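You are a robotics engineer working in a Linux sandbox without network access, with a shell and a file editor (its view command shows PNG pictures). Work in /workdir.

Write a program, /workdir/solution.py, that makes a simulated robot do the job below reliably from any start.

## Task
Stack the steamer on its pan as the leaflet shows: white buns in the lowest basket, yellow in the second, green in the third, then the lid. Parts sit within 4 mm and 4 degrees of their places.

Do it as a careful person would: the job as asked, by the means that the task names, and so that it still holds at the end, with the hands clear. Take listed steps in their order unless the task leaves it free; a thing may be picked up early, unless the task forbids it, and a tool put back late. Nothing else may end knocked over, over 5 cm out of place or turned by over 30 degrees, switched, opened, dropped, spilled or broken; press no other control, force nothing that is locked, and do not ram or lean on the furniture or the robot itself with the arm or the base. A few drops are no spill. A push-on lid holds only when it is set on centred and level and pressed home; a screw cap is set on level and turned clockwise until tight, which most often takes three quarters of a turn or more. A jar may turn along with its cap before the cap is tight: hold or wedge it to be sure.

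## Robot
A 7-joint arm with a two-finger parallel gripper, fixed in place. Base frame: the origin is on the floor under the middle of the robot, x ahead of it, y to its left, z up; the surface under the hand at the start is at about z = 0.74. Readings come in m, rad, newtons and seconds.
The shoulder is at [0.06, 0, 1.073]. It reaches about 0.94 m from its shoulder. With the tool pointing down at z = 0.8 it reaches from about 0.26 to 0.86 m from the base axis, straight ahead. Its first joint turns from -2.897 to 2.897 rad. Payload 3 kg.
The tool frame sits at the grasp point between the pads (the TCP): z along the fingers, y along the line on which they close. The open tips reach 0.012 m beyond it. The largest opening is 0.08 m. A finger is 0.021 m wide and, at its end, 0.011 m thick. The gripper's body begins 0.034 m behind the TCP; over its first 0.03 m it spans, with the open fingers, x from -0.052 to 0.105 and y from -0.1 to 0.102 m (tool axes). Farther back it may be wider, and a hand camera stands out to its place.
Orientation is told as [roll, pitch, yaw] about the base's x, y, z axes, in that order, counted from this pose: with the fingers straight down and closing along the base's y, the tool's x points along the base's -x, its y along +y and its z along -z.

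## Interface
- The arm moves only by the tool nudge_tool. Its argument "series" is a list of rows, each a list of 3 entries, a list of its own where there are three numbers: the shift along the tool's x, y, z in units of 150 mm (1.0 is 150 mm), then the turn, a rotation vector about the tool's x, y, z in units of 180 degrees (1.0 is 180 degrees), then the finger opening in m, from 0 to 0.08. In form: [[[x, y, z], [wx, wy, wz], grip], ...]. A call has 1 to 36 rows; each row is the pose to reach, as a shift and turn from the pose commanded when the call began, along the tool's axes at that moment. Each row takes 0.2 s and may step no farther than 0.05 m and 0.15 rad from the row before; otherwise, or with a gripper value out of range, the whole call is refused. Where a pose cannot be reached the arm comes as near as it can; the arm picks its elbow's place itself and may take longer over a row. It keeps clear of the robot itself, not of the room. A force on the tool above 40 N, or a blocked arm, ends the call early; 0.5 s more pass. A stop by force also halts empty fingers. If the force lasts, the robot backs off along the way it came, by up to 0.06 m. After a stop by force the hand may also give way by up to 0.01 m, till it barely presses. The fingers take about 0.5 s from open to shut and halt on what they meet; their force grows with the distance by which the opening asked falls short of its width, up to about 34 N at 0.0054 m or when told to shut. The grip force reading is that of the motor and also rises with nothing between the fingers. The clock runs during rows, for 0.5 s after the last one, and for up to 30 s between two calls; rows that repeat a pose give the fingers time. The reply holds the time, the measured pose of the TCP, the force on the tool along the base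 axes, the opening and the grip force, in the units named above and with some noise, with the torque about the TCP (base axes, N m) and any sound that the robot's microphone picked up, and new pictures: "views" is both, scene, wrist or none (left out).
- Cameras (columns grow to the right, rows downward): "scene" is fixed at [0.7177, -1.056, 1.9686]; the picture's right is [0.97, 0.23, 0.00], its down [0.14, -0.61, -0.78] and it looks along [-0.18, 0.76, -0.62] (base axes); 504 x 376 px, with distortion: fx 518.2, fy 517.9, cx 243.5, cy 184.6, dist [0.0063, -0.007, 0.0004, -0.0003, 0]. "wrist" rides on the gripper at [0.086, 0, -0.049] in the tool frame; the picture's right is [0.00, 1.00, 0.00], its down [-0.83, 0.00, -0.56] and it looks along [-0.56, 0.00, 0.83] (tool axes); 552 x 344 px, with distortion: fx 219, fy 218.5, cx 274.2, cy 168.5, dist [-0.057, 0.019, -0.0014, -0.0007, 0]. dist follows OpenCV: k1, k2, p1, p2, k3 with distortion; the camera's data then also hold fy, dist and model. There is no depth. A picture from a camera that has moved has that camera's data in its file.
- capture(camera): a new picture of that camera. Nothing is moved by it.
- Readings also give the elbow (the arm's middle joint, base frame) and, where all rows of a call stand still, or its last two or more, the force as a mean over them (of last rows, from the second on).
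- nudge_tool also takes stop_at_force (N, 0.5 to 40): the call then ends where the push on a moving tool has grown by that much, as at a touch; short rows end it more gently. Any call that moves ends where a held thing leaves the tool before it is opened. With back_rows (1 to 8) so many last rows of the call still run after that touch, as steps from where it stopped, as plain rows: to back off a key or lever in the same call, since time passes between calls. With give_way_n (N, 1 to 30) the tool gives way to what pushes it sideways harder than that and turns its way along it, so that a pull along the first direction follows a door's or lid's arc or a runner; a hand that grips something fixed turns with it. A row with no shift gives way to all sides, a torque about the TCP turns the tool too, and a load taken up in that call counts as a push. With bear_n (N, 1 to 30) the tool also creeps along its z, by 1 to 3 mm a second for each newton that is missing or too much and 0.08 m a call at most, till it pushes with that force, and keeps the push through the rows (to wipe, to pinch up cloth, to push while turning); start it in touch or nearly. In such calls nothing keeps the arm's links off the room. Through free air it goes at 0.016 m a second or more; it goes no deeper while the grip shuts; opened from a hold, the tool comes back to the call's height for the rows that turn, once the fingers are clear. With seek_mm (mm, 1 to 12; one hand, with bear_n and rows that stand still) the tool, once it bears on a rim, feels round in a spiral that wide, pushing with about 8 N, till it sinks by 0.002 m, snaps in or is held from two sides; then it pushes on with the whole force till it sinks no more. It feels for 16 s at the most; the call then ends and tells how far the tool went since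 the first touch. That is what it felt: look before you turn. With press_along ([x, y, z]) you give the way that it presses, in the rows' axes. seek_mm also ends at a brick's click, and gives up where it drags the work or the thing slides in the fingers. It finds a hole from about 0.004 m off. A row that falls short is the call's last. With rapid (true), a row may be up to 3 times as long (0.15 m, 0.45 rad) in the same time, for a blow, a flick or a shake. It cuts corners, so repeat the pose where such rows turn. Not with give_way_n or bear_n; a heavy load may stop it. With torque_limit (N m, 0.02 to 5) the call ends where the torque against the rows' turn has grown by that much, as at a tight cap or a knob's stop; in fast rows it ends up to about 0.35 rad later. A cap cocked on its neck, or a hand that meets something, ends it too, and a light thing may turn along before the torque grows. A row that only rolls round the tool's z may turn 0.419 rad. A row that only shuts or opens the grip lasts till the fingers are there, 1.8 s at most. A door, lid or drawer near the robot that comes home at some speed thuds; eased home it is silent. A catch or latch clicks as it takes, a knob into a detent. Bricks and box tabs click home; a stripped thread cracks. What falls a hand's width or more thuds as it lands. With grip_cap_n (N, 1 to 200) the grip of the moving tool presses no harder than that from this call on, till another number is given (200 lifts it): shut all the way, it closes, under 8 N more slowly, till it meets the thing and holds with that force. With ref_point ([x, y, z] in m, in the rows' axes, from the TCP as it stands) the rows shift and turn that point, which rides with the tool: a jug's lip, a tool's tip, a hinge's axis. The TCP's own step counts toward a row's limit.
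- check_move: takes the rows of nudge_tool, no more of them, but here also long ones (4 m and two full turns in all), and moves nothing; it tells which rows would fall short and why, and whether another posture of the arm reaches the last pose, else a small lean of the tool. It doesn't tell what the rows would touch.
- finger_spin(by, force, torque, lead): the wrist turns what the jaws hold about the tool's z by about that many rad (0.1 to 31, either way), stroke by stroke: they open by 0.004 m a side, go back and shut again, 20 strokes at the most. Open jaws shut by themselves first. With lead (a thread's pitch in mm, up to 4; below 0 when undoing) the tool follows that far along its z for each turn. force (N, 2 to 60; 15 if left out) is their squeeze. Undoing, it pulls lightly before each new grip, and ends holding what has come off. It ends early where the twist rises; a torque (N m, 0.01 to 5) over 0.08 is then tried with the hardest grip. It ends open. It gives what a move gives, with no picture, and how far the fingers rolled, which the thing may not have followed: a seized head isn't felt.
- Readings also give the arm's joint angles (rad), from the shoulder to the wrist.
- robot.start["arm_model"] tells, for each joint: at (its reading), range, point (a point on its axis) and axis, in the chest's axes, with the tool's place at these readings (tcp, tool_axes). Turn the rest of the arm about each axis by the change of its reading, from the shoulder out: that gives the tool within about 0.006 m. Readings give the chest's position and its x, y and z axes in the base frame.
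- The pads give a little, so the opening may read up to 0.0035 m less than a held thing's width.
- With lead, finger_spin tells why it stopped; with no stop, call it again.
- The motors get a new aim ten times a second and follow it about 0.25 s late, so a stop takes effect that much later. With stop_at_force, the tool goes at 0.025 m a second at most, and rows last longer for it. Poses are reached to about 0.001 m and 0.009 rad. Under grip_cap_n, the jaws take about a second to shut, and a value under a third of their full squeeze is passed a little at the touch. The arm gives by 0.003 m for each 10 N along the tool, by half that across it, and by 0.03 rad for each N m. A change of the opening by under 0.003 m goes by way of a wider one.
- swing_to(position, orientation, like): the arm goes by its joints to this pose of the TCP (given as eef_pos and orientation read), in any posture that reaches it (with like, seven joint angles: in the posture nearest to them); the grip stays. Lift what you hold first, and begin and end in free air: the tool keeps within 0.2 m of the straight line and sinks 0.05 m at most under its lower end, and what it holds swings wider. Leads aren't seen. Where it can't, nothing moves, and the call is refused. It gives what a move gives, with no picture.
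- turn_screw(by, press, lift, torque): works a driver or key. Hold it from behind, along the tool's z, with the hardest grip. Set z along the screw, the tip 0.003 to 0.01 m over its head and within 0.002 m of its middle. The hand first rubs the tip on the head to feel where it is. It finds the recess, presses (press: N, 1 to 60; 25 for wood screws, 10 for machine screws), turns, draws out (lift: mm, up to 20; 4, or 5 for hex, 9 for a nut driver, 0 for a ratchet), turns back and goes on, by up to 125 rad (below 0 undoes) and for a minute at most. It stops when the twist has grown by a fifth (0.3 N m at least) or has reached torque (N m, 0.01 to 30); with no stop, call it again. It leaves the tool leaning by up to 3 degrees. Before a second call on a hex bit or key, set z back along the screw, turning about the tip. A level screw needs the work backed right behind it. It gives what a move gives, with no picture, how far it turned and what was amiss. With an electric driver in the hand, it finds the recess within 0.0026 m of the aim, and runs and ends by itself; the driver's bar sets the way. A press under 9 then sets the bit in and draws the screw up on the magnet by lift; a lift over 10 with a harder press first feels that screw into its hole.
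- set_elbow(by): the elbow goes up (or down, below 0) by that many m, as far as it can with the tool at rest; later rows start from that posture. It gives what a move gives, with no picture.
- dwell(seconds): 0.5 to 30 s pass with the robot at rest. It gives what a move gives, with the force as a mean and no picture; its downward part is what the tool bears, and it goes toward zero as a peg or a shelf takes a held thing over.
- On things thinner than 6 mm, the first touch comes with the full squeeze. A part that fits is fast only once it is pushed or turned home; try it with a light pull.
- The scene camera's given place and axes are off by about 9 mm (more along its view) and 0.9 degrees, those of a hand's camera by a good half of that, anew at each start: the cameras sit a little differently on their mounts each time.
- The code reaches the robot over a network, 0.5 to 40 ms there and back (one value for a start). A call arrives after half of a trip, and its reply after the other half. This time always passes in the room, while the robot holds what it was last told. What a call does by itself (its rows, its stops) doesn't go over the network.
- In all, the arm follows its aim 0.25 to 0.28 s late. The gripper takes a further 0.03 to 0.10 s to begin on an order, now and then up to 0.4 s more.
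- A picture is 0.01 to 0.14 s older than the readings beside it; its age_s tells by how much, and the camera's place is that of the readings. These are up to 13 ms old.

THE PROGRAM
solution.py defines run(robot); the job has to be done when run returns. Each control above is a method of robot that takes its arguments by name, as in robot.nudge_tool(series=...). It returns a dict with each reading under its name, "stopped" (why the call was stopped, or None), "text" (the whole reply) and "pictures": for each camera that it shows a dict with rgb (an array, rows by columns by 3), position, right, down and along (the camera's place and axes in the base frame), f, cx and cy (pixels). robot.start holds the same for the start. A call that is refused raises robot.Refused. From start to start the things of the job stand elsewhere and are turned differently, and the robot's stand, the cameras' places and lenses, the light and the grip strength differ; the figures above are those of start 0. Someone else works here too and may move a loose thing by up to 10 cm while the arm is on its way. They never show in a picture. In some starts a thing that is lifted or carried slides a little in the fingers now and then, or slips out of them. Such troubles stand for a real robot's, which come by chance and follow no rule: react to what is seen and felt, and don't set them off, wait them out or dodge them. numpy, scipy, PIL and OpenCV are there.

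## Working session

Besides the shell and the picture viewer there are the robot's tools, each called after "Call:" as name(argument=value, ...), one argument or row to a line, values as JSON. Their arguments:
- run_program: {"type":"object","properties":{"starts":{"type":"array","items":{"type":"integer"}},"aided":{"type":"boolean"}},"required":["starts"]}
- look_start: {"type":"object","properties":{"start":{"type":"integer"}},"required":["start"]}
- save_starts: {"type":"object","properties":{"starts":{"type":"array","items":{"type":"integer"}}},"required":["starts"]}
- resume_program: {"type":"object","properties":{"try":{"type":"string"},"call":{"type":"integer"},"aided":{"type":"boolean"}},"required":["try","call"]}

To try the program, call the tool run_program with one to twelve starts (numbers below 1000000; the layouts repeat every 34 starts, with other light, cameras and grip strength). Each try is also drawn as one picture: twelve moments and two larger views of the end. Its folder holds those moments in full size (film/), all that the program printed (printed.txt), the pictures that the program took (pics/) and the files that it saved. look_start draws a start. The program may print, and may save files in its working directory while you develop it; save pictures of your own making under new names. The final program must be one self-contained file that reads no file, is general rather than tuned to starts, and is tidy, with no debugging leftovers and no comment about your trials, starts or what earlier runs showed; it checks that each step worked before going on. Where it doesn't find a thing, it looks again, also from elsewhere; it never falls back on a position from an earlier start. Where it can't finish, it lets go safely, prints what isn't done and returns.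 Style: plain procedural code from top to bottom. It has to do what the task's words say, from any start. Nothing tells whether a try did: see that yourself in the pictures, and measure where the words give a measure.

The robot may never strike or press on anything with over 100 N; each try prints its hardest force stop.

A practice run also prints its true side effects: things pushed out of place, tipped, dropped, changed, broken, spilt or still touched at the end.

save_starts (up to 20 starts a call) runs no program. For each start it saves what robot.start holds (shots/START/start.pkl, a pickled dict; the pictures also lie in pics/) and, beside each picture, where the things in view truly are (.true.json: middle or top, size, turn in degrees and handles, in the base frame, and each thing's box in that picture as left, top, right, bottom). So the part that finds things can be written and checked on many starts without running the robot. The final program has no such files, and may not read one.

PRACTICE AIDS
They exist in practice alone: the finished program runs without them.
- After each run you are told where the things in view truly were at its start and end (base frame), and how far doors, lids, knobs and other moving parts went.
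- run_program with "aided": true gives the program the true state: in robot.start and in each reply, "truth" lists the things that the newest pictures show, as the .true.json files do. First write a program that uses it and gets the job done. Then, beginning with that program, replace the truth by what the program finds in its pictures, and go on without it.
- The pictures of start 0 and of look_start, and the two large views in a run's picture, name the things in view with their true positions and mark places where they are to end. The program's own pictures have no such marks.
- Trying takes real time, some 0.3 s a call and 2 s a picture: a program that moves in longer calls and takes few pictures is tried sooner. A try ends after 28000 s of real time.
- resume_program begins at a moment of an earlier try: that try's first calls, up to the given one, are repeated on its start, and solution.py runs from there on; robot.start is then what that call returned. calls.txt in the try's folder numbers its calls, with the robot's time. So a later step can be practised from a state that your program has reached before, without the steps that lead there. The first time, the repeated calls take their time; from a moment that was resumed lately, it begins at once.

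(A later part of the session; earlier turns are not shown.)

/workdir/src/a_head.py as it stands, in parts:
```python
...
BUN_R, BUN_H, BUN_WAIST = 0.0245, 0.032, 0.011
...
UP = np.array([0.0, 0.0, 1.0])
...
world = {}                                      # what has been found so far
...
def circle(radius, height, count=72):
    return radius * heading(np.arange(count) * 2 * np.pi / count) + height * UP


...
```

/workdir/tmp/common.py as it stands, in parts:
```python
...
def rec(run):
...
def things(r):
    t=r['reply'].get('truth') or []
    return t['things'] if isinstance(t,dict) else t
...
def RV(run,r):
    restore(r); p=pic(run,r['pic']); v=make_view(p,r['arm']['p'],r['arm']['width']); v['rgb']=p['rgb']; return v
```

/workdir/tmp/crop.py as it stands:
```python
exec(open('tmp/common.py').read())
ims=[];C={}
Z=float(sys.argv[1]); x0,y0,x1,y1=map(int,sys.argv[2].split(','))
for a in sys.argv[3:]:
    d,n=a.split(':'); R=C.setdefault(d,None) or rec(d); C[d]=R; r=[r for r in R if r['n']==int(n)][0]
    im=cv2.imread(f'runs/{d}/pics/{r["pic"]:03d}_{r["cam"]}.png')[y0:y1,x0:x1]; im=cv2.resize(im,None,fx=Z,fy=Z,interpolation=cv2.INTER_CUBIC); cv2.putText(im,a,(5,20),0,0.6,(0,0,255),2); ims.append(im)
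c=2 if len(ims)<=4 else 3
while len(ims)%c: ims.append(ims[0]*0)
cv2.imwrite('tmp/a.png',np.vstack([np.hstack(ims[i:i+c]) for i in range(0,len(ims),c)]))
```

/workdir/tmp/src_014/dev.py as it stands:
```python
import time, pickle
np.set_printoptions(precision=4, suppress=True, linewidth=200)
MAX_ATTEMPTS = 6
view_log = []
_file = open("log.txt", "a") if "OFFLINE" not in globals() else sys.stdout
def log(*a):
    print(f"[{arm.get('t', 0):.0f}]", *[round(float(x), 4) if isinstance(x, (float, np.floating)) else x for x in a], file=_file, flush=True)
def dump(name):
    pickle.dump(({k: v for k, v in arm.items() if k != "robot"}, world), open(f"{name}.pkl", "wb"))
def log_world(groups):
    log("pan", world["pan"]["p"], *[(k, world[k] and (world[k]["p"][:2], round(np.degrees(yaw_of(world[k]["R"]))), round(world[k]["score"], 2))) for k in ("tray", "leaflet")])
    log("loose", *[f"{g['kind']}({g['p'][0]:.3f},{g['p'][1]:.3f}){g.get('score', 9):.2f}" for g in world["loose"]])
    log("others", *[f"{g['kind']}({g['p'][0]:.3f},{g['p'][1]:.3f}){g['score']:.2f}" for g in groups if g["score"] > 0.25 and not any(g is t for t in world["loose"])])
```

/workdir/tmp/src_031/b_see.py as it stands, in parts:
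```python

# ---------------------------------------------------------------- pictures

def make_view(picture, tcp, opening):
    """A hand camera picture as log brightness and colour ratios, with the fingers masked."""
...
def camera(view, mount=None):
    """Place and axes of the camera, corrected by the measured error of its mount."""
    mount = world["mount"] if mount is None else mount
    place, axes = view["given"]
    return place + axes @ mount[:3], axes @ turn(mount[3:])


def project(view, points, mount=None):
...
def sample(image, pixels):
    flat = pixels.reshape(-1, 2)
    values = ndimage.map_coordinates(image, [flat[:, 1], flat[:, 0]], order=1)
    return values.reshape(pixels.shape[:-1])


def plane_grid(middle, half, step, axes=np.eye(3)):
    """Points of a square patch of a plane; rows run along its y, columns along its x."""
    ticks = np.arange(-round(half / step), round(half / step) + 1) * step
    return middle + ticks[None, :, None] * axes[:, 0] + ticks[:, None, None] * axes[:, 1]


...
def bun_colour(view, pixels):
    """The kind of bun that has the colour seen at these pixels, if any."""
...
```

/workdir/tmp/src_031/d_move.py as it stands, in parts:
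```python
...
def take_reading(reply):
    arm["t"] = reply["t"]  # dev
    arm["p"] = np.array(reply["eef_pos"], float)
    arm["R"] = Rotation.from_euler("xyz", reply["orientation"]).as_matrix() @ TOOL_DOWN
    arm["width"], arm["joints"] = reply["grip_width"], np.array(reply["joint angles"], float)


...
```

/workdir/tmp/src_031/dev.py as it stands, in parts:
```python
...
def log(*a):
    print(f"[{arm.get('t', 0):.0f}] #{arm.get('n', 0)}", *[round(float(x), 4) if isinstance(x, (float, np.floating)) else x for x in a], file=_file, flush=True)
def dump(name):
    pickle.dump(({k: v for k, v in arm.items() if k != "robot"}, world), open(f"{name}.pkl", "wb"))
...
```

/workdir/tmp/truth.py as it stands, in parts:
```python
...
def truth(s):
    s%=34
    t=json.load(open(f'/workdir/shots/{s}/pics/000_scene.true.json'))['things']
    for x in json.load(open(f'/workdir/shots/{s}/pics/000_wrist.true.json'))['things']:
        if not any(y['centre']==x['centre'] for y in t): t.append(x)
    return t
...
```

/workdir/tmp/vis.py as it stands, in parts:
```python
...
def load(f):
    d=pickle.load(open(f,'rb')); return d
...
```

Call:
run_program(
  starts=[104,69,71,73,74,75],
  aided=true,
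)

```text
start 104: the program ran to its end; ended at 1102 s after 703 calls; force stops 0; side effects: none; picture: runs/033_start104/film.png
truly, at the start (base frame, m): steamer pan middle [0.292, 0.384, 0.775], turned -1.0 degrees; steamer basket middle [0.081, 0.374, 0.766], turned -11.0 degrees; white bun middle [0.429, 0.329, 0.756], turned 117.0 degrees; white bun middle [0.53, 0.331, 0.756], turned 174.0 degrees; white bun middle [0.585, 0.57, 0.76], turned 100.0 degrees; steamer basket middle [-0.213, 0.43, 0.766], turned -86.0 degrees; yellow bun middle [0.6, 0.418, 0.76], turned 50.0 degrees; yellow bun middle [0.685, 0.537, 0.756], turned -59.0 degrees; yellow bun middle [0.489, 0.573, 0.76], turned 148.0 degrees; steamer basket middle [0.082, 0.585, 0.766], turned 83.0 degrees; green bun middle [0.625, 0.318, 0.756], turned 178.0 degrees; green bun middle [0.504, 0.432, 0.76], turned -92.0 degrees; green bun middle [0.451, 0.668, 0.756], turned 51.0 degrees; woven lid middle [0.301, 0.602, 0.763], turned -8.0 degrees
truly, at the end (base frame, m): steamer pan middle [0.292, 0.384, 0.775], turned -1.0 degrees; steamer basket middle [0.293, 0.384, 0.828], turned -1.0 degrees; steamer basket middle [0.292, 0.385, 0.916], turned 179.0 degrees; steamer basket middle [0.291, 0.384, 0.872], turned -1.0 degrees; woven lid middle [0.292, 0.384, 0.957], turned -1.0 degrees
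Looking again: test drop of yellow.
Looking again: the fingers met something on the way to the yellow bun.
Looking again: test drop of basket.
Looking again: the fingers missed the lid.
Looking again: test drop of lid.
The steamer is stacked.

start 69: the program ran to its end; ended at 982 s after 623 calls; force stops 0; side effects: none; picture: runs/033_start69/film.png
truly, at the start (base frame, m): steamer pan middle [0.379, -0.245, 0.775], turned -95.0 degrees; steamer basket middle [0.425, -0.037, 0.766], turned -85.0 degrees; white bun middle [0.343, -0.398, 0.756], turned 121.0 degrees; white bun middle [0.582, -0.429, 0.76], turned -156.0 degrees; white bun middle [0.644, -0.632, 0.756], turned -86.0 degrees; steamer basket middle [0.481, 0.218, 0.766], turned -132.0 degrees; yellow bun middle [0.43, -0.465, 0.76], turned -73.0 degrees; yellow bun middle [0.326, -0.618, 0.756], turned -60.0 degrees; yellow bun middle [0.69, -0.529, 0.756], turned 85.0 degrees; steamer basket middle [0.618, -0.027, 0.766], turned 93.0 degrees; green bun middle [0.339, -0.526, 0.756], turned -105.0 degrees; green bun middle [0.45, -0.386, 0.76], turned -96.0 degrees; green bun middle [0.667, -0.372, 0.756], turned -123.0 degrees; woven lid middle [0.611, -0.242, 0.763], turned -89.0 degrees; bun tray middle [0.5, -0.465, 0.746], turned -90.0 degrees
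truly, at the end (base frame, m): steamer pan middle [0.379, -0.245, 0.775], turned -95.0 degrees; steamer basket middle [0.38, -0.245, 0.828], turned -95.0 degrees; steamer basket middle [0.481, 0.218, 0.766], turned -132.0 degrees; yellow bun middle [0.57, -0.028, 0.756], turned -14.0 degrees; yellow bun middle [0.326, -0.618, 0.756], turned -60.0 degrees; yellow bun middle [0.69, -0.529, 0.756], turned 85.0 degrees; steamer basket middle [0.38, -0.246, 0.872], turned 85.0 degrees; green bun middle [0.339, -0.526, 0.756], turned -105.0 degrees; green bun middle [0.45, -0.386, 0.76], turned -96.0 degrees; green bun middle [0.667, -0.372, 0.756], turned -123.0 degrees; woven lid middle [0.611, -0.242, 0.763], turned -89.0 degrees
Looking again: the white bun does not go down.
Looking again: no white bun is in sight.
Looking again: the white bun is not where it was.
Looking again: the white bun is not where it was.
Looking again: test drop of basket.
Looking again: the white bun is not where it was.
Not done. Not in place: 1 basket(s), 1 lid(s), 3 green bun(s), 3 yellow bun(s).

start 71: the program ran to its end; ended at 1049 s after 668 calls; force stops 0; side effects: none; picture: runs/033_start71/film.png
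truly, at the start (base frame, m): steamer pan middle [0.41, 0.297, 0.775], turned -45.0 degrees; steamer basket middle [0.233, 0.402, 0.766], turned -124.0 degrees; white bun middle [0.513, 0.067, 0.756], turned 82.0 degrees; white bun middle [0.815, 0.135, 0.756], turned 51.0 degrees; white bun middle [0.856, 0.251, 0.756], turned 141.0 degrees; steamer basket middle [0.189, 0.684, 0.766], turned 146.0 degrees; yellow bun middle [0.639, -0.012, 0.756], turned -33.0 degrees; yellow bun middle [0.718, 0.199, 0.76], turned -72.0 degrees; yellow bun middle [0.711, 0.372, 0.756], turned -31.0 degrees; steamer basket middle [0.389, 0.551, 0.766], turned 51.0 degrees; green bun middle [0.457, 0.14, 0.756], turned -5.0 degrees; green bun middle [0.619, 0.194, 0.76], turned -143.0 degrees; green bun middle [0.676, 0.288, 0.76], turned -159.0 degrees; woven lid middle [0.569, 0.433, 0.763], turned -35.0 degrees
truly, at the end (base frame, m): steamer pan middle [0.41, 0.297, 0.775], turned -45.0 degrees; steamer basket middle [0.41, 0.297, 0.828], turned -45.0 degrees; steamer basket middle [0.409, 0.297, 0.916], turned 135.0 degrees; steamer basket middle [0.409, 0.298, 0.872], turned -45.0 degrees; woven lid middle [0.411, 0.297, 0.957], turned -45.0 degrees
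Looking again: test drop of basket.
Looking again: the fingers missed the white bun.
Looking again: test drop of green.
Looking again: test drop of lid.
The steamer is stacked.

start 73: the program ran to its end; ended at 990 s after 634 calls; force stops 0; side effects: none; picture: runs/033_start73/film.png
truly, at the start (base frame, m): steamer pan middle [0.445, 0.191, 0.775], turned -45.0 degrees; steamer basket middle [0.277, 0.31, 0.766], turned -31.0 degrees; white bun middle [0.518, 0.004, 0.756], turned -72.0 degrees; white bun middle [0.748, 0.279, 0.756], turned 105.0 degrees; white bun middle [0.781, 0.095, 0.76], turned 55.0 degrees; steamer basket middle [0.263, 0.594, 0.766], turned 145.0 degrees; yellow bun middle [0.597, -0.095, 0.756], turned 39.0 degrees; yellow bun middle [0.795, 0.209, 0.756], turned 43.0 degrees; yellow bun middle [0.725, 0.158, 0.76], turned -43.0 degrees; steamer basket middle [0.436, 0.466, 0.766], turned 48.0 degrees; green bun middle [0.648, 0.032, 0.76], turned -47.0 degrees; green bun middle [0.593, 0.083, 0.76], turned -112.0 degrees; green bun middle [0.814, -0.03, 0.756], turned 177.0 degrees; woven lid middle [0.606, 0.344, 0.763], turned -47.0 degrees
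truly, at the end (base frame, m): steamer pan middle [0.445, 0.191, 0.775], turned -45.0 degrees; steamer basket middle [0.446, 0.191, 0.828], turned -45.0 degrees; steamer basket middle [0.446, 0.191, 0.916], turned 135.0 degrees; steamer basket middle [0.446, 0.191, 0.872], turned -45.0 degrees; woven lid middle [0.445, 0.191, 0.957], turned -45.0 degrees
Looking again: the fingers met something on the way to the white bun.
Looking again: test drop of basket.
Looking again: test drop of yellow.
Looking again: test drop of lid.
The steamer is stacked.

start 74: the program ran to its end; ended at 634 s after 395 calls; force stops 0; side effects: none; picture: runs/033_start74/film.png
truly, at the start (base frame, m): steamer pan middle [0.438, 0.164, 0.775], turned -51.0 degrees; steamer basket middle [0.28, 0.313, 0.766], turned -44.0 degrees; white bun middle [0.583, 0.095, 0.76], turned -45.0 degrees; white bun middle [0.722, -0.094, 0.756], turned 20.0 degrees; white bun middle [0.781, 0.095, 0.76], turned 55.0 degrees; steamer basket middle [0.225, 0.589, 0.766], turned -57.0 degrees; yellow bun middle [0.653, 0.049, 0.76], turned 53.0 degrees; yellow bun middle [0.905, 0.079, 0.756], turned 101.0 degrees; yellow bun middle [0.706, 0.152, 0.76], turned 65.0 degrees; steamer basket middle [0.422, 0.484, 0.766], turned 52.0 degrees; green bun middle [0.547, -0.011, 0.756], turned 168.0 degrees; green bun middle [0.846, 0.176, 0.756], turned -8.0 degrees; green bun middle [0.78, 0.26, 0.756], turned -35.0 degrees; woven lid middle [0.583, 0.33, 0.763], turned -46.0 degrees
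truly, at the end (base frame, m): steamer pan middle [0.438, 0.164, 0.775], turned -51.0 degrees; steamer basket middle [0.438, 0.164, 0.828], turned -51.0 degrees; white bun middle [0.472, 0.19, 0.828], turned -125.0 degrees; white bun middle [0.722, -0.094, 0.756], turned 20.0 degrees; white bun middle [0.781, 0.095, 0.76], turned 55.0 degrees; steamer basket middle [0.225, 0.589, 0.766], turned -57.0 degrees; yellow bun middle [0.653, 0.049, 0.76], turned 53.0 degrees; yellow bun middle [0.905, 0.079, 0.756], turned 101.0 degrees; yellow bun middle [0.706, 0.152, 0.76], turned 65.0 degrees; steamer basket middle [0.422, 0.484, 0.766], turned 52.0 degrees; green bun middle [0.547, -0.011, 0.756], turned 168.0 degrees; green bun middle [0.846, 0.176, 0.756], turned -8.0 degrees; green bun middle [0.78, 0.26, 0.756], turned -35.0 degrees; woven lid middle [0.583, 0.33, 0.763], turned -46.0 degrees
Looking again: test drop of basket.
Looking again: the fingers met something on the way to the basket.
Looking again: test drop of white.
Looking again: the fingers have no room round the white bun.
Looking again: the fingers have no room round the white bun.
Looking again: the fingers have no room round the white bun.
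Looking again: the fingers have no room round the white bun.
Looking again: the fingers have no room round the white bun.
Looking again: the fingers have no room round the white bun.
Not done. Not in place: 2 basket(s), 1 lid(s), 3 green bun(s), 3 yellow bun(s), 3 white bun(s).

start 75: the program ran to its end; ended at 1040 s after 674 calls; force stops 0; side effects: none; picture: runs/033_start75/film.png
truly, at the start (base frame, m): steamer pan middle [0.21, 0.443, 0.775], turned -46.0 degrees; steamer basket middle [0.014, 0.572, 0.766], turned -141.0 degrees; white bun middle [0.303, 0.248, 0.756], turned -76.0 degrees; white bun middle [0.59, 0.249, 0.756], turned -131.0 degrees; white bun middle [0.448, 0.406, 0.76], turned -12.0 degrees; steamer basket middle [-0.12, 0.754, 0.766], turned 129.0 degrees; yellow bun middle [0.385, 0.293, 0.76], turned -28.0 degrees; yellow bun middle [0.439, 0.104, 0.756], turned -30.0 degrees; yellow bun middle [0.543, 0.431, 0.756], turned -42.0 degrees; steamer basket middle [0.178, 0.734, 0.766], turned 54.0 degrees; green bun middle [0.375, 0.158, 0.756], turned 49.0 degrees; green bun middle [0.489, 0.525, 0.756], turned 27.0 degrees; green bun middle [0.665, 0.468, 0.756], turned 163.0 degrees; woven lid middle [0.361, 0.596, 0.763], turned -40.0 degrees
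truly, at the end (base frame, m): steamer pan middle [0.21, 0.443, 0.775], turned -46.0 degrees; steamer basket middle [0.21, 0.444, 0.828], turned 134.0 degrees; steamer basket middle [0.209, 0.444, 0.916], turned 134.0 degrees; steamer basket middle [0.21, 0.444, 0.872], turned 134.0 degrees; woven lid middle [0.21, 0.444, 0.957], turned -46.0 degrees
truly, parts that move: light switch rocker turns from -7 (shut) to 7 (open) degrees: -7 at the start, -7 to -7 on the way, -7 at the end
Looking again: test drop of basket.
Looking again: test drop of white.
Looking again: the white bun slipped out.
Looking again: test drop of lid.
Looking again: the lid is not where it was.
The steamer is stacked.
```

```bash
cd /workdir; cat > tmp/lg.sh <<'E'
#!/bin/bash
# lg.sh RUN [from] [to]
grep '^\[' runs/$1/log.txt | awk -v a=${2:-0} -v b=${3:-99999} '{t=substr($1,2,length($1)-2)+0; if (t>=a && t<=b) print}' | grep -v -E "others|\] #[0-9]* pan \[|loose|stitches|handles|put cost|gripped" | sed -e 's/the force on the tool changed b[y]*//' -e 's/\[ *-\?0\. *-\?0\. *-\?0\.\]//' -e 's/  */ /g' | cut -c1-${W:-150} | grep -v "stopped.* 2$"
E
python3 tmp/acc.py 033; tmp/lg.sh 033_start69 140 420
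```

```text
033_start104 pan moved 0.0 B1.0 w1.5 w1.2 w0.7 B1.0 y0.6 y1.3 y0.4 B1.0 g0.6 g0.7 g0.4 B1.4 g0.6 g0.7 g1.5 L0.0 L0.0
033_start69 pan moved 0.0 B1.0 w0.4 w1.0 w1.1 B1.4 w1.2 w1.1 w0.9 B1.4
033_start71 pan moved 0.0 B0.0 w0.8 w0.5 w0.6 B1.4 y0.8 y0.9 y0.5 B1.0 g2.6 g0.9 g0.9 B0.0 g2.0/1 g0.9 g0.9/1 L1.0 L0.0
033_start73 pan moved 0.0 B1.0 w1.4 w1.3 w0.6 B1.0 y1.2 y1.3 y1.6 B1.0 g0.3 g0.6 g0.6 B1.0 g0.8 g1.4 g1.6 L0.0 L0.0
033_start74 pan moved 0.0 B0.0 w6.4 B1.0
033_start75 pan moved 0.0 B1.0 w0.7 w0.1 w1.6 B1.0 y0.7 y0.1 y1.0 B1.4 g2.1 g0.9 g2.3 B1.0 g0.8 g0.1 g0.9 L1.0 L1.4
[155] #97 touch [-0.0005 -0. -0.0004]
[164] #104 inspect white [ 0.4121 -0.2477 0.8123] 0.0034 [(0.85, 0.46), (0.0, 0.19, 0.0, 93, -120)]
[164] #104 grip white 4.4458 [-0.0071 0. 0.0213] 180.0 5.7296 0.055
[168] #107 seen white [ 0.413 -0.2471 0.8123] moved [0.0009 0.0006 0. ] [(0.81, 0.34)]
[175] #110 closed 0.0461 [-0.0003 0.0001 -0.0004]
[188] #119 touch [ 0.0001 -0.0003 0.0003]
[197] #126 grip white 3.4088 [-0.006 0. 0.022] 180.0 0.0 0.066
[205] #131 seen white [ 0.5825 -0.4289 0.7439] moved [0.0004 0.0002 0. ] [(1.0, 0.39)]
[211] #134 closed 0.0467 [ 0.0006 -0.0003 -0.0005]
[222] #144 stopped stopped in row 5: as much as was asked; the commanded pos [ 0.4102 -0.2476 0.8657] [0.7, 0.2, 0.2] 3
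[223] #147 stopped stopped in row 2: as much as was asked; the commanded pos [ 0.4097 -0.2484 0.8658] [0.3, 0.5, 0.6] 3
[223] #147 touch [-0.0006 -0.0012 0.032 ]
[229] #153 stopped stopped in row 5: as much as was asked; the commanded pos [ 0.4102 -0.2479 0.8659] [0.3, -0.3, 0.9] 3
[230] #156 stopped stopped in row 4: as much as was asked; the commanded pos [ 0.4103 -0.2479 0.8659] [-0.8, -0.4, 1.1] 3
[230] #156 touch [-0. -0.0007 0.0321]
[232] #157 TROUBLE the white bun does not go down
[232] #157 aside 2.0734 [ 0.6671 -0.455 0.7399] 0.0
[243] #163 touch [ 0.0009 -0.0001 0. ]
[254] #171 inspect white [ 0.4161 -0.2486 0.8123] 0.0011 [(1.0, 0.46), (0.0, 0.21, 0.0, 93, -120)]
[275] #192 grip white 3.9248 [0.0039 0.0046 0.022 ] -130.0 0.0 0.066
[288] #195 seen white [ 0.6681 -0.4544 0.7399] moved [0.0014 0. 0. ] [(0.97, 0.38)]
[295] #198 closed 0.047 [0.0008 0.0006 0.0002]
[311] #208 touch [0.0008 0.0004 0. ]
[320] #215 inspect white [ 0.3642 -0.211 0.8123] 0.0011 [(0.75, 0.58), (0.78, 0.55), (0.0, 0.11, 0.0, 93, -120)]
[320] #215 inspect white [ 0.4158 -0.2489 0.8123] 0.0013 [(0.75, 0.58), (0.78, 0.55), (0.0, 0.11, 0.0, 93, -120)]
[320] #215 grip white 12.031 [ 0.0012 -0.002 0.0199] -60.0 25.7831 0.066
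[329] #219 seen white [ 0.644 -0.6318 0.7399] moved [0.0002 0.0013 0. ] [(0.97, 0.38)]
[335] #222 closed 0.0471 [-0.0007 0.0002 -0.0005]
[340] #226 aside 1.9364 [ 0.4847 -0.6237 0.7399] 0.0
[349] #231 touch [-0.0002 -0. 0. ]
[356] #235 grip white 3.6575 [0.0021 0.0056 0.022 ] -110.0 0.0 0.066
[359] #238 seen white [ 0.4843 -0.6239 0.7399] moved [-0.0003 -0.0002 0. ] [(1.0, 0.33)]
[366] #241 closed 0.0469 [-0.0002 0.0016 -0.0007]
[382] #251 touch [-0.0001 0. -0.0001]
[391] #258 inspect white [ 0.4151 -0.2485 0.8123] 0.0012 [(0.75, 0.46), (0.71, 0.48), (0.0, 0.45, 0.0, 152, -90)]
[391] #258 inspect white [ 0.3641 -0.2111 0.8123] 0.0009 [(0.75, 0.46), (0.71, 0.48), (0.0, 0.45, 0.0, 152, -90)]
[391] #258 TROUBLE no white bun is in sight
[402] #263 inspect white [ 0.4152 -0.2485 0.8123] 0.0011 [(0.68, 0.46), (0.65, 0.47), (0.0, 0.46, 0.0, 152, -90)]
[402] #263 inspect white [ 0.364 -0.2109 0.8123] 0.0009 [(0.68, 0.46), (0.65, 0.47), (0.0, 0.46, 0.0, 152, -90)]
```

```bash
cd /workdir; python3 tmp/crop.py 2.2 130,0,420,250 033_start69:104 033_start69:145 033_start69:171 033_start69:258; python3 - <<'E'
exec(open('/workdir/tmp/common.py').read())
for r in rec('033_start69'):
    if r['n'] in (104,126,145,171,258) and r['name']=='capture':
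        print(r['n'],[(t['centre'],t.get('tilt')) for t in things(r) if t['name'].endswith('bun') and t['centre'][2]>.8])
E
```

```text
104 [([0.412, -0.247, 0.828], 0)]
126 [([0.415, -0.248, 0.828], 0)]
171 [([0.415, -0.248, 0.828], 0)]
258 [([0.415, -0.248, 0.828], 0), ([0.364, -0.211, 0.828], 0), ([0.358, -0.275, 0.828], 0)]Traceback (most recent call last):
  File "/workdir/tmp/crop.py", line 6, in <module>
    im=cv2.imread(f'runs/{d}/pics/{r["pic"]:03d}_{r["cam"]}.png')[y0:y1,x0:x1]; im=cv2.resize(im,None,fx=Z,fy=Z,interpolation=cv2.INTER_CUBIC); cv2.putText(im,a,(5,20),0,0.6,(0,0,255),2); ims.append(im)
                                   ~^^^^^^^
KeyError: 'pic'
```

View /workdir/tmp/a.png

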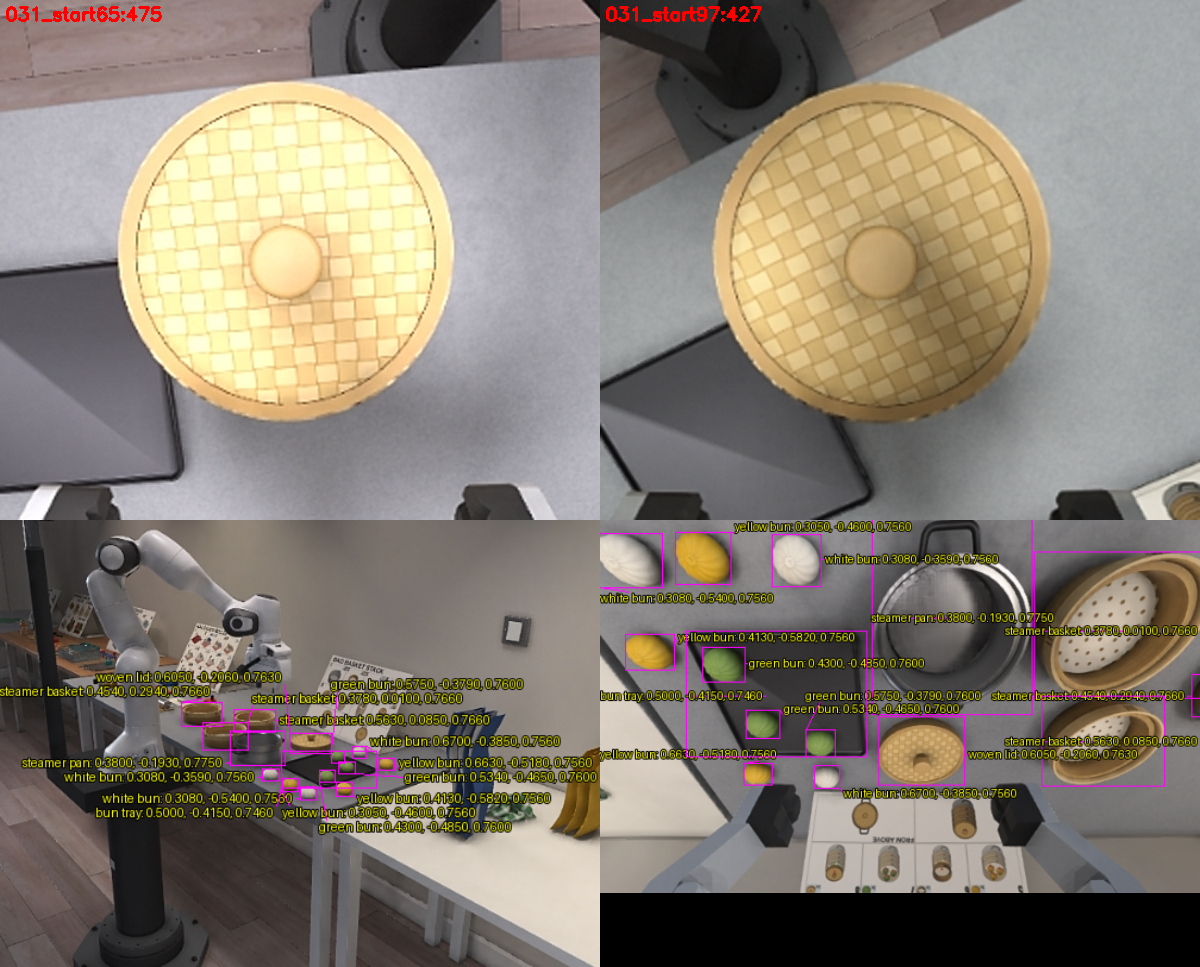

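```bash
cd /workdir; python3 tmp/crop.py 2 130,0,420,250 033_start69:104 033_start69:126 033_start69:171 033_start69:258; python3 - <<'E'
exec(open('/workdir/tmp/common.py').read())
run='033_start69'
for r in rec(run):
    if r['n'] in (104,126,171,258) and r['name']=='capture':
        v=RV(run,r)
        for t in things(r):
            if t['name'].endswith('bun') and t['centre'][2]>.8:
                p=np.array(t['centre'])-.016*UP; px=project(v,p+BUN_WAIST*UP+circle(.011,0,16))
                print(r['n'],p,np.median(sample(v['red'],px)).round(2),np.median(sample(v['yellow'],px)).round(2),sample(v['glare'],px).mean().round(2),bun_colour(v,px))
E
```

```text
104 [ 0.412 -0.247  0.812] 0.12 0.22 0.62 None
126 [ 0.415 -0.248  0.812] 0.08 0.22 0.69 None
171 [ 0.415 -0.248  0.812] 0.16 0.24 0.0 white
258 [ 0.415 -0.248  0.812] 0.0 0.16 1.0 white
258 [ 0.364 -0.211  0.812] 0.03 0.2 1.0 white
258 [ 0.358 -0.275  0.812] 0.04 0.22 0.81 None
```

View /workdir/tmp/a.png

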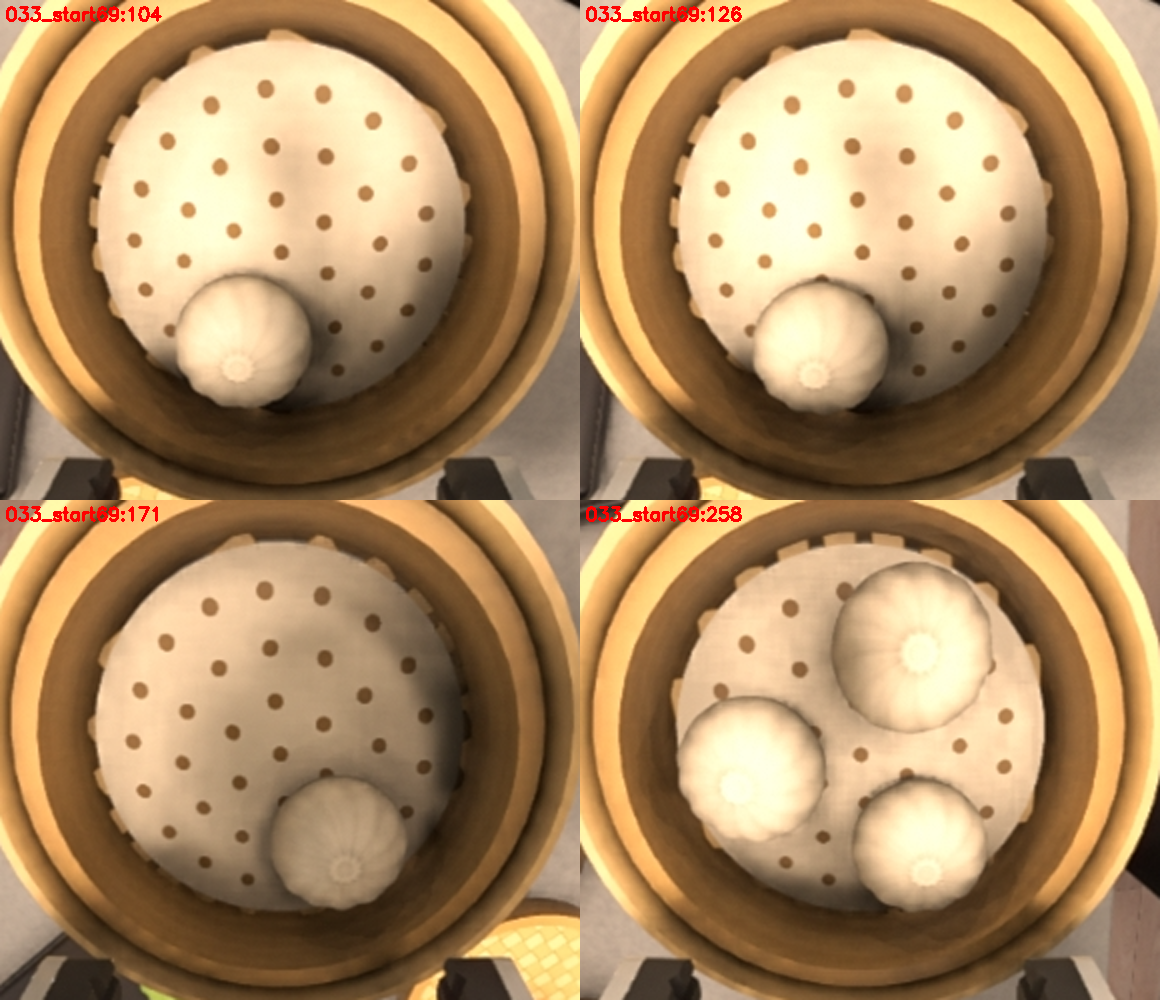

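Call:
save_starts(
  starts=[1000,1001,1002,1003,1004,1005,1006,1007,1008,1009,1010,1011,1012,1013,1014,1015,1016,1017,1018,1019],
)

```text
shots/1000: start.pkl, pics/000_scene.true.json, pics/000_wrist.true.json
shots/1001: start.pkl, pics/000_scene.true.json, pics/000_wrist.true.json
shots/1002: start.pkl, pics/000_scene.true.json, pics/000_wrist.true.json
shots/1003: start.pkl, pics/000_scene.true.json, pics/000_wrist.true.json
shots/1004: start.pkl, pics/000_scene.true.json, pics/000_wrist.true.json
shots/1005: start.pkl, pics/000_scene.true.json, pics/000_wrist.true.json
shots/1006: start.pkl, pics/000_scene.true.json, pics/000_wrist.true.json
shots/1007: start.pkl, pics/000_scene.true.json, pics/000_wrist.true.json
shots/1008: start.pkl, pics/000_scene.true.json, pics/000_wrist.true.json
shots/1009: start.pkl, pics/000_scene.true.json, pics/000_wrist.true.json
shots/1010: start.pkl, pics/000_scene.true.json, pics/000_wrist.true.json
shots/1011: start.pkl, pics/000_scene.true.json, pics/000_wrist.true.json
shots/1012: start.pkl, pics/000_scene.true.json, pics/000_wrist.true.json
shots/1013: start.pkl, pics/000_scene.true.json, pics/000_wrist.true.json
shots/1014: start.pkl, pics/000_scene.true.json, pics/000_wrist.true.json
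shots/1015: start.pkl, pics/000_scene.true.json, pics/000_wrist.true.json
shots/1016: start.pkl, pics/000_scene.true.json, pics/000_wrist.true.json
shots/1017: start.pkl, pics/000_scene.true.json, pics/000_wrist.true.json
shots/1018: start.pkl, pics/000_scene.true.json, pics/000_wrist.true.json
shots/1019: start.pkl, pics/000_scene.true.json, pics/000_wrist.true.json
```

Call:
save_starts(
  starts=[1020,1021,1022,1023,1024,1025,1026,1027,1028,1029,1030,1031,1032,1033,1034,1035,1036,1037,1038,1039],
)

```text
shots/1020: start.pkl, pics/000_scene.true.json, pics/000_wrist.true.json
shots/1021: start.pkl, pics/000_scene.true.json, pics/000_wrist.true.json
shots/1022: start.pkl, pics/000_scene.true.json, pics/000_wrist.true.json
shots/1023: start.pkl, pics/000_scene.true.json, pics/000_wrist.true.json
shots/1024: start.pkl, pics/000_scene.true.json, pics/000_wrist.true.json
shots/1025: start.pkl, pics/000_scene.true.json, pics/000_wrist.true.json
shots/1026: start.pkl, pics/000_scene.true.json, pics/000_wrist.true.json
shots/1027: start.pkl, pics/000_scene.true.json, pics/000_wrist.true.json
shots/1028: start.pkl, pics/000_scene.true.json, pics/000_wrist.true.json
shots/1029: start.pkl, pics/000_scene.true.json, pics/000_wrist.true.json
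shots/1030: start.pkl, pics/000_scene.true.json, pics/000_wrist.true.json
shots/1031: start.pkl, pics/000_scene.true.json, pics/000_wrist.true.json
shots/1032: start.pkl, pics/000_scene.true.json, pics/000_wrist.true.json
shots/1033: start.pkl, pics/000_scene.true.json, pics/000_wrist.true.json
shots/1034: start.pkl, pics/000_scene.true.json, pics/000_wrist.true.json
shots/1035: start.pkl, pics/000_scene.true.json, pics/000_wrist.true.json
shots/1036: start.pkl, pics/000_scene.true.json, pics/000_wrist.true.json
shots/1037: start.pkl, pics/000_scene.true.json, pics/000_wrist.true.json
shots/1038: start.pkl, pics/000_scene.true.json, pics/000_wrist.true.json
shots/1039: start.pkl, pics/000_scene.true.json, pics/000_wrist.true.json
```

Call:
save_starts(
  starts=[1040,1041,1042,1043,1044,1045,1046,1047,1048,1049,1050,1051,1052,1053,1054,1055,1056,1057,1058,69],
)

```text
shots/1040: start.pkl, pics/000_scene.true.json, pics/000_wrist.true.json
shots/1041: start.pkl, pics/000_scene.true.json, pics/000_wrist.true.json
shots/1042: start.pkl, pics/000_scene.true.json, pics/000_wrist.true.json
shots/1043: start.pkl, pics/000_scene.true.json, pics/000_wrist.true.json
shots/1044: start.pkl, pics/000_scene.true.json, pics/000_wrist.true.json
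shots/1045: start.pkl, pics/000_scene.true.json, pics/000_wrist.true.json
shots/1046: start.pkl, pics/000_scene.true.json, pics/000_wrist.true.json
shots/1047: start.pkl, pics/000_scene.true.json, pics/000_wrist.true.json
shots/1048: start.pkl, pics/000_scene.true.json, pics/000_wrist.true.json
shots/1049: start.pkl, pics/000_scene.true.json, pics/000_wrist.true.json
shots/1050: start.pkl, pics/000_scene.true.json, pics/000_wrist.true.json
shots/1051: start.pkl, pics/000_scene.true.json, pics/000_wrist.true.json
shots/1052: start.pkl, pics/000_scene.true.json, pics/000_wrist.true.json
shots/1053: start.pkl, pics/000_scene.true.json, pics/000_wrist.true.json
shots/1054: start.pkl, pics/000_scene.true.json, pics/000_wrist.true.json
shots/1055: start.pkl, pics/000_scene.true.json, pics/000_wrist.true.json
shots/1056: start.pkl, pics/000_scene.true.json, pics/000_wrist.true.json
shots/1057: start.pkl, pics/000_scene.true.json, pics/000_wrist.true.json
shots/1058: start.pkl, pics/000_scene.true.json, pics/000_wrist.true.json
shots/69: start.pkl, pics/000_scene.true.json, pics/000_wrist.true.json
```

```bash
cd /workdir; ls shots | wc -l; ls shots/1000 shots/1000/pics; cat tmp/truth.py; head -c 600 shots/1000/pics/*wrist.true.json
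```

```text
94
shots/1000:
pics
start.pkl

shots/1000/pics:
000_scene.json
000_scene.png
000_scene.true.json
000_wrist.json
000_wrist.png
000_wrist.true.json
import json,numpy as np
def truth(s):
    s%=34
    t=json.load(open(f'/workdir/shots/{s}/pics/000_scene.true.json'))['things']
    for x in json.load(open(f'/workdir/shots/{s}/pics/000_wrist.true.json'))['things']:
        if not any(y['centre']==x['centre'] for y in t): t.append(x)
    return t
if __name__=='__main__':
  for s in range(34):
    t=truth(s); P=lambda k:[np.array(x['centre'][:2]) for x in t if k(x['name'])]
    pan=P(lambda n:'pan' in n)[0]; buns=P(lambda n:n.endswith('bun')); bs=P(lambda n:'basket' in n); lid=P(lambda n:'lid' in n)[0]
    r=lambda p:round(np.hypot(p[0]-0.06,p[1]),2).item()
    g=P(lambda n:n=='green bun')
    print(s,'pan',r(pan),'lid',r(lid),'bask',[r(b) for b in bs],'buns',sorted(r(b) for b in buns)[:1],sorted(r(b) for b in buns)[-3:],'bun-pan',round(min(np.linalg.norm(b-pan) for b in buns),3),round(min(np.linalg.norm(b-pan) for b in g),3),'bb',round(min(np.linalg.norm(a-b) for a in buns for b in buns if a is not b),3),'bask-pan',round(min(np.linalg.norm(b-pan) for b in bs),3))
{"time_s": 0.0, "things": [{"name": "steamer pan", "centre": [0.18, 0.45, 0.775], "size": [0.163, 0.219, 0.07], "yaw": 0.0, "tilt": 0, "foot_top_z": [0.74, 0.81]}, {"name": "steamer basket", "centre": [-0.031, 0.431, 0.766], "size": [0.163, 0.163, 0.052], "yaw": 5.0, "tilt": 0, "foot_top_z": [0.74, 0.792]}, {"name": "white bun", "centre": [0.426, 0.369, 0.756], "size": [0.049, 0.049, 0.032], "yaw": -21.0, "tilt": 0, "foot_top_z": [0.74, 0.772], "box": [238, 96, 266, 124]}, {"name": "white bun", "centre": [0.517, 0.374, 0.756], "size": [0.049, 0.049, 0.032], "yaw": 129.0, "tilt": 0, "foot_top_z
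```

```bash
cd /workdir; cat > tmp/cast.py <<'E'
exec(open('/workdir/tmp/common.py').read())
import os
def shot(s):
    st=pickle.load(open(f'/workdir/shots/{s}/start.pkl','rb')); world['mount']=np.zeros(6)
    return make_view(st['pictures']['wrist'],np.array(st['eef_pos']),st['grip_width'])
def colours(s):
    v=shot(s); T=truth(s); out={}
    def med(px,glare=True):
        ok=(sample(v['free'],px)>.9)&(sample(v['glare'],px)<.1)
        if ok.mean()<.3: return None
        return [np.median(sample(v[k],px)[ok]) for k in ('red','yellow','light')]
    seen=json.load(open(f'/workdir/shots/{s}/pics/000_wrist.true.json'))['things']
    for t in seen:
        if 'box' not in t: continue
        c=np.array(t['centre']); n=t['name']
        if n.endswith('bun'): px=project(v,c+circle(.008,0,16)); k=n.split()[0]
        elif 'lid' in n: px=project(v,c+circle(.045,0,32)); k='lid'
        elif 'basket' in n: px=project(v,c+circle(.077,.024,64)); k='rim'
        else: continue
        m=med(px)
        if m: out.setdefault(k,[]).append(m)
    P=np.array([t['centre'] for t in T if t['name'].endswith('bun') or 'basket' in t['name'] or 'pan' in t['name']])
    g=plane_grid(np.r_[camera(v)[0][:2],.74],.2,.01).reshape(-1,3)
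    out['table']=[med(project(v,g))] if med(project(v,g)) else []
    out['all']=[[np.median(v[k][v['free']>0]) for k in ('red','yellow','light')]]
    return out
if __name__=='__main__':
    S=sorted(map(int,os.listdir('/workdir/shots'))); C={s:colours(s) for s in S}
    pickle.dump(C,open('/workdir/tmp/cast.pkl','wb'))
    for ref in (None,'table','all'):
        print('ref',ref)
        for k in ('table','all','white','yellow','green','rim','lid'):
            A=np.array([np.array(m)-(np.r_[C[s][ref][0][:2],0] if ref else 0) for s in S for m in C[s].get(k,[]) if not ref or C[s][ref]])
            print(f'  {k:7s}',len(A),'red',np.percentile(A[:,0],[0,2,50,98,100]).round(2),'yellow',np.percentile(A[:,1],[0,2,50,98,100]).round(2))
    print([(s,np.round(C[s]['table'][0][:2],2).tolist()) for s in sorted(S,key=lambda s:sum(C[s]['table'][0][:2]))[::8]], C[69])
    order=sorted(S,key=lambda s:sum(C[s]['table'][0][:2])); pick=order[:3]+order[-6:]+sorted(S,key=lambda s:C[s]['all'][0][2])[:2]+sorted(S,key=lambda s:C[s]['all'][0][2])[-1:]
    ims=[cv2.putText(cv2.resize(cv2.imread(f'/workdir/shots/{s}/pics/000_wrist.png'),(414,258)),str(s),(5,20),0,.7,(0,0,255),2) for s in pick]
    cv2.imwrite('/workdir/tmp/a.png',np.vstack([np.hstack(ims[i:i+3]) for i in range(0,12,3)]))
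E
python3 tmp/cast.py
```

```text
ref None
  table   94 red [-0.04 -0.03  0.04  0.18  0.21] yellow [-0.05 -0.05  0.02  0.12  0.16]
  all     94 red [-0.02 -0.02  0.04  0.14  0.15] yellow [-0.04 -0.03  0.04  0.14  0.16]
  white   210 red [-0.03 -0.02  0.03  0.1   0.13] yellow [0.01 0.02 0.08 0.15 0.19]
  yellow  227 red [0.11 0.14 0.21 0.28 0.3 ] yellow [0.3  0.6  1.04 1.23 1.3 ]
  green   249 red [-0.23 -0.22 -0.16 -0.07 -0.02] yellow [0.36 0.49 0.6  0.72 0.74]
  rim     120 red [0.01 0.07 0.17 0.24 0.25] yellow [0.02 0.12 0.33 0.46 0.49]
  lid     66 red [0.1  0.11 0.18 0.22 0.23] yellow [0.35 0.36 0.44 0.51 0.52]
ref table
  table   94 red [0. 0. 0. 0. 0.] yellow [0. 0. 0. 0. 0.]
  all     94 red [-0.1  -0.06  0.01  0.03  0.05] yellow [-0.07 -0.04  0.01  0.07  0.08]
  white   210 red [-0.15 -0.12  0.01  0.04  0.05] yellow [-0.06 -0.03  0.07  0.11  0.12]
  yellow  227 red [-0.06  0.04  0.19  0.24  0.25] yellow [0.19 0.5  1.02 1.2  1.27]
  green   249 red [-0.33 -0.28 -0.19 -0.15 -0.08] yellow [0.36 0.43 0.58 0.66 0.68]
  rim     120 red [-0.05 -0.03  0.14  0.19  0.21] yellow [-0.01  0.02  0.31  0.41  0.42]
  lid     66 red [0.01 0.04 0.16 0.18 0.21] yellow [0.3  0.31 0.42 0.46 0.47]
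ref all
  table   94 red [-0.05 -0.03 -0.01  0.06  0.1 ] yellow [-0.08 -0.07 -0.01  0.04  0.07]
  all     94 red [0. 0. 0. 0. 0.] yellow [0. 0. 0. 0. 0.]
  white   210 red [-0.1  -0.08  0.    0.03  0.04] yellow [-0.05 -0.01  0.04  0.08  0.1 ]
  yellow  227 red [-0.01  0.05  0.18  0.22  0.24] yellow [0.21 0.57 1.01 1.17 1.21]
  green   249 red [-0.27 -0.26 -0.2  -0.15 -0.11] yellow [0.36 0.46 0.56 0.62 0.66]
  rim     120 red [-0.01 -0.    0.14  0.19  0.19] yellow [-0.02  0.01  0.3   0.4   0.43]
  lid     66 red [0.02 0.06 0.15 0.17 0.18] yellow [0.28 0.31 0.4  0.44 0.44]
[(1043, [-0.029999999329447746, -0.05000000074505806]), (1031, [-0.009999999776482582, -0.029999999329447746]), (6, [-0.0, -0.009999999776482582]), (30, [0.05000000074505806, -0.03999999910593033]), (1002, [0.03999999910593033, -0.009999999776482582]), (1026, [0.05000000074505806, -0.0]), (10, [0.05000000074505806, 0.009999999776482582]), (1010, [0.07000000029802322, 0.009999999776482582]), (15, [0.07999999821186066, 0.019999999552965164]), (1041, [0.07999999821186066, 0.03999999910593033]), (1018, [0.10999999940395355, 0.03999999910593033]), (1044, [0.12999999523162842, 0.09000000357627869])] {'rim': [[np.float32(0.13553832), np.float32(0.14052756), np.float32(5.1847105)], [np.float32(0.13153926), np.float32(0.1505417), np.float32(5.220639)]], 'green': [[np.float32(-0.031932365), np.float32(0.74042237), np.float32(5.15772)], [np.float32(-0.0316739), np.float32(0.74222255), np.float32(5.201781)], [np.float32(-0.020009004), np.float32(0.6717278), np.float32(5.184902)]], 'table': [[np.float32(0.1377684), np.float32(0.14391403), np.float32(4.8656864)]], 'all': [[np.float32(0.13720131), np.float32(0.16184282), np.float32(5.079332)]]}
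```

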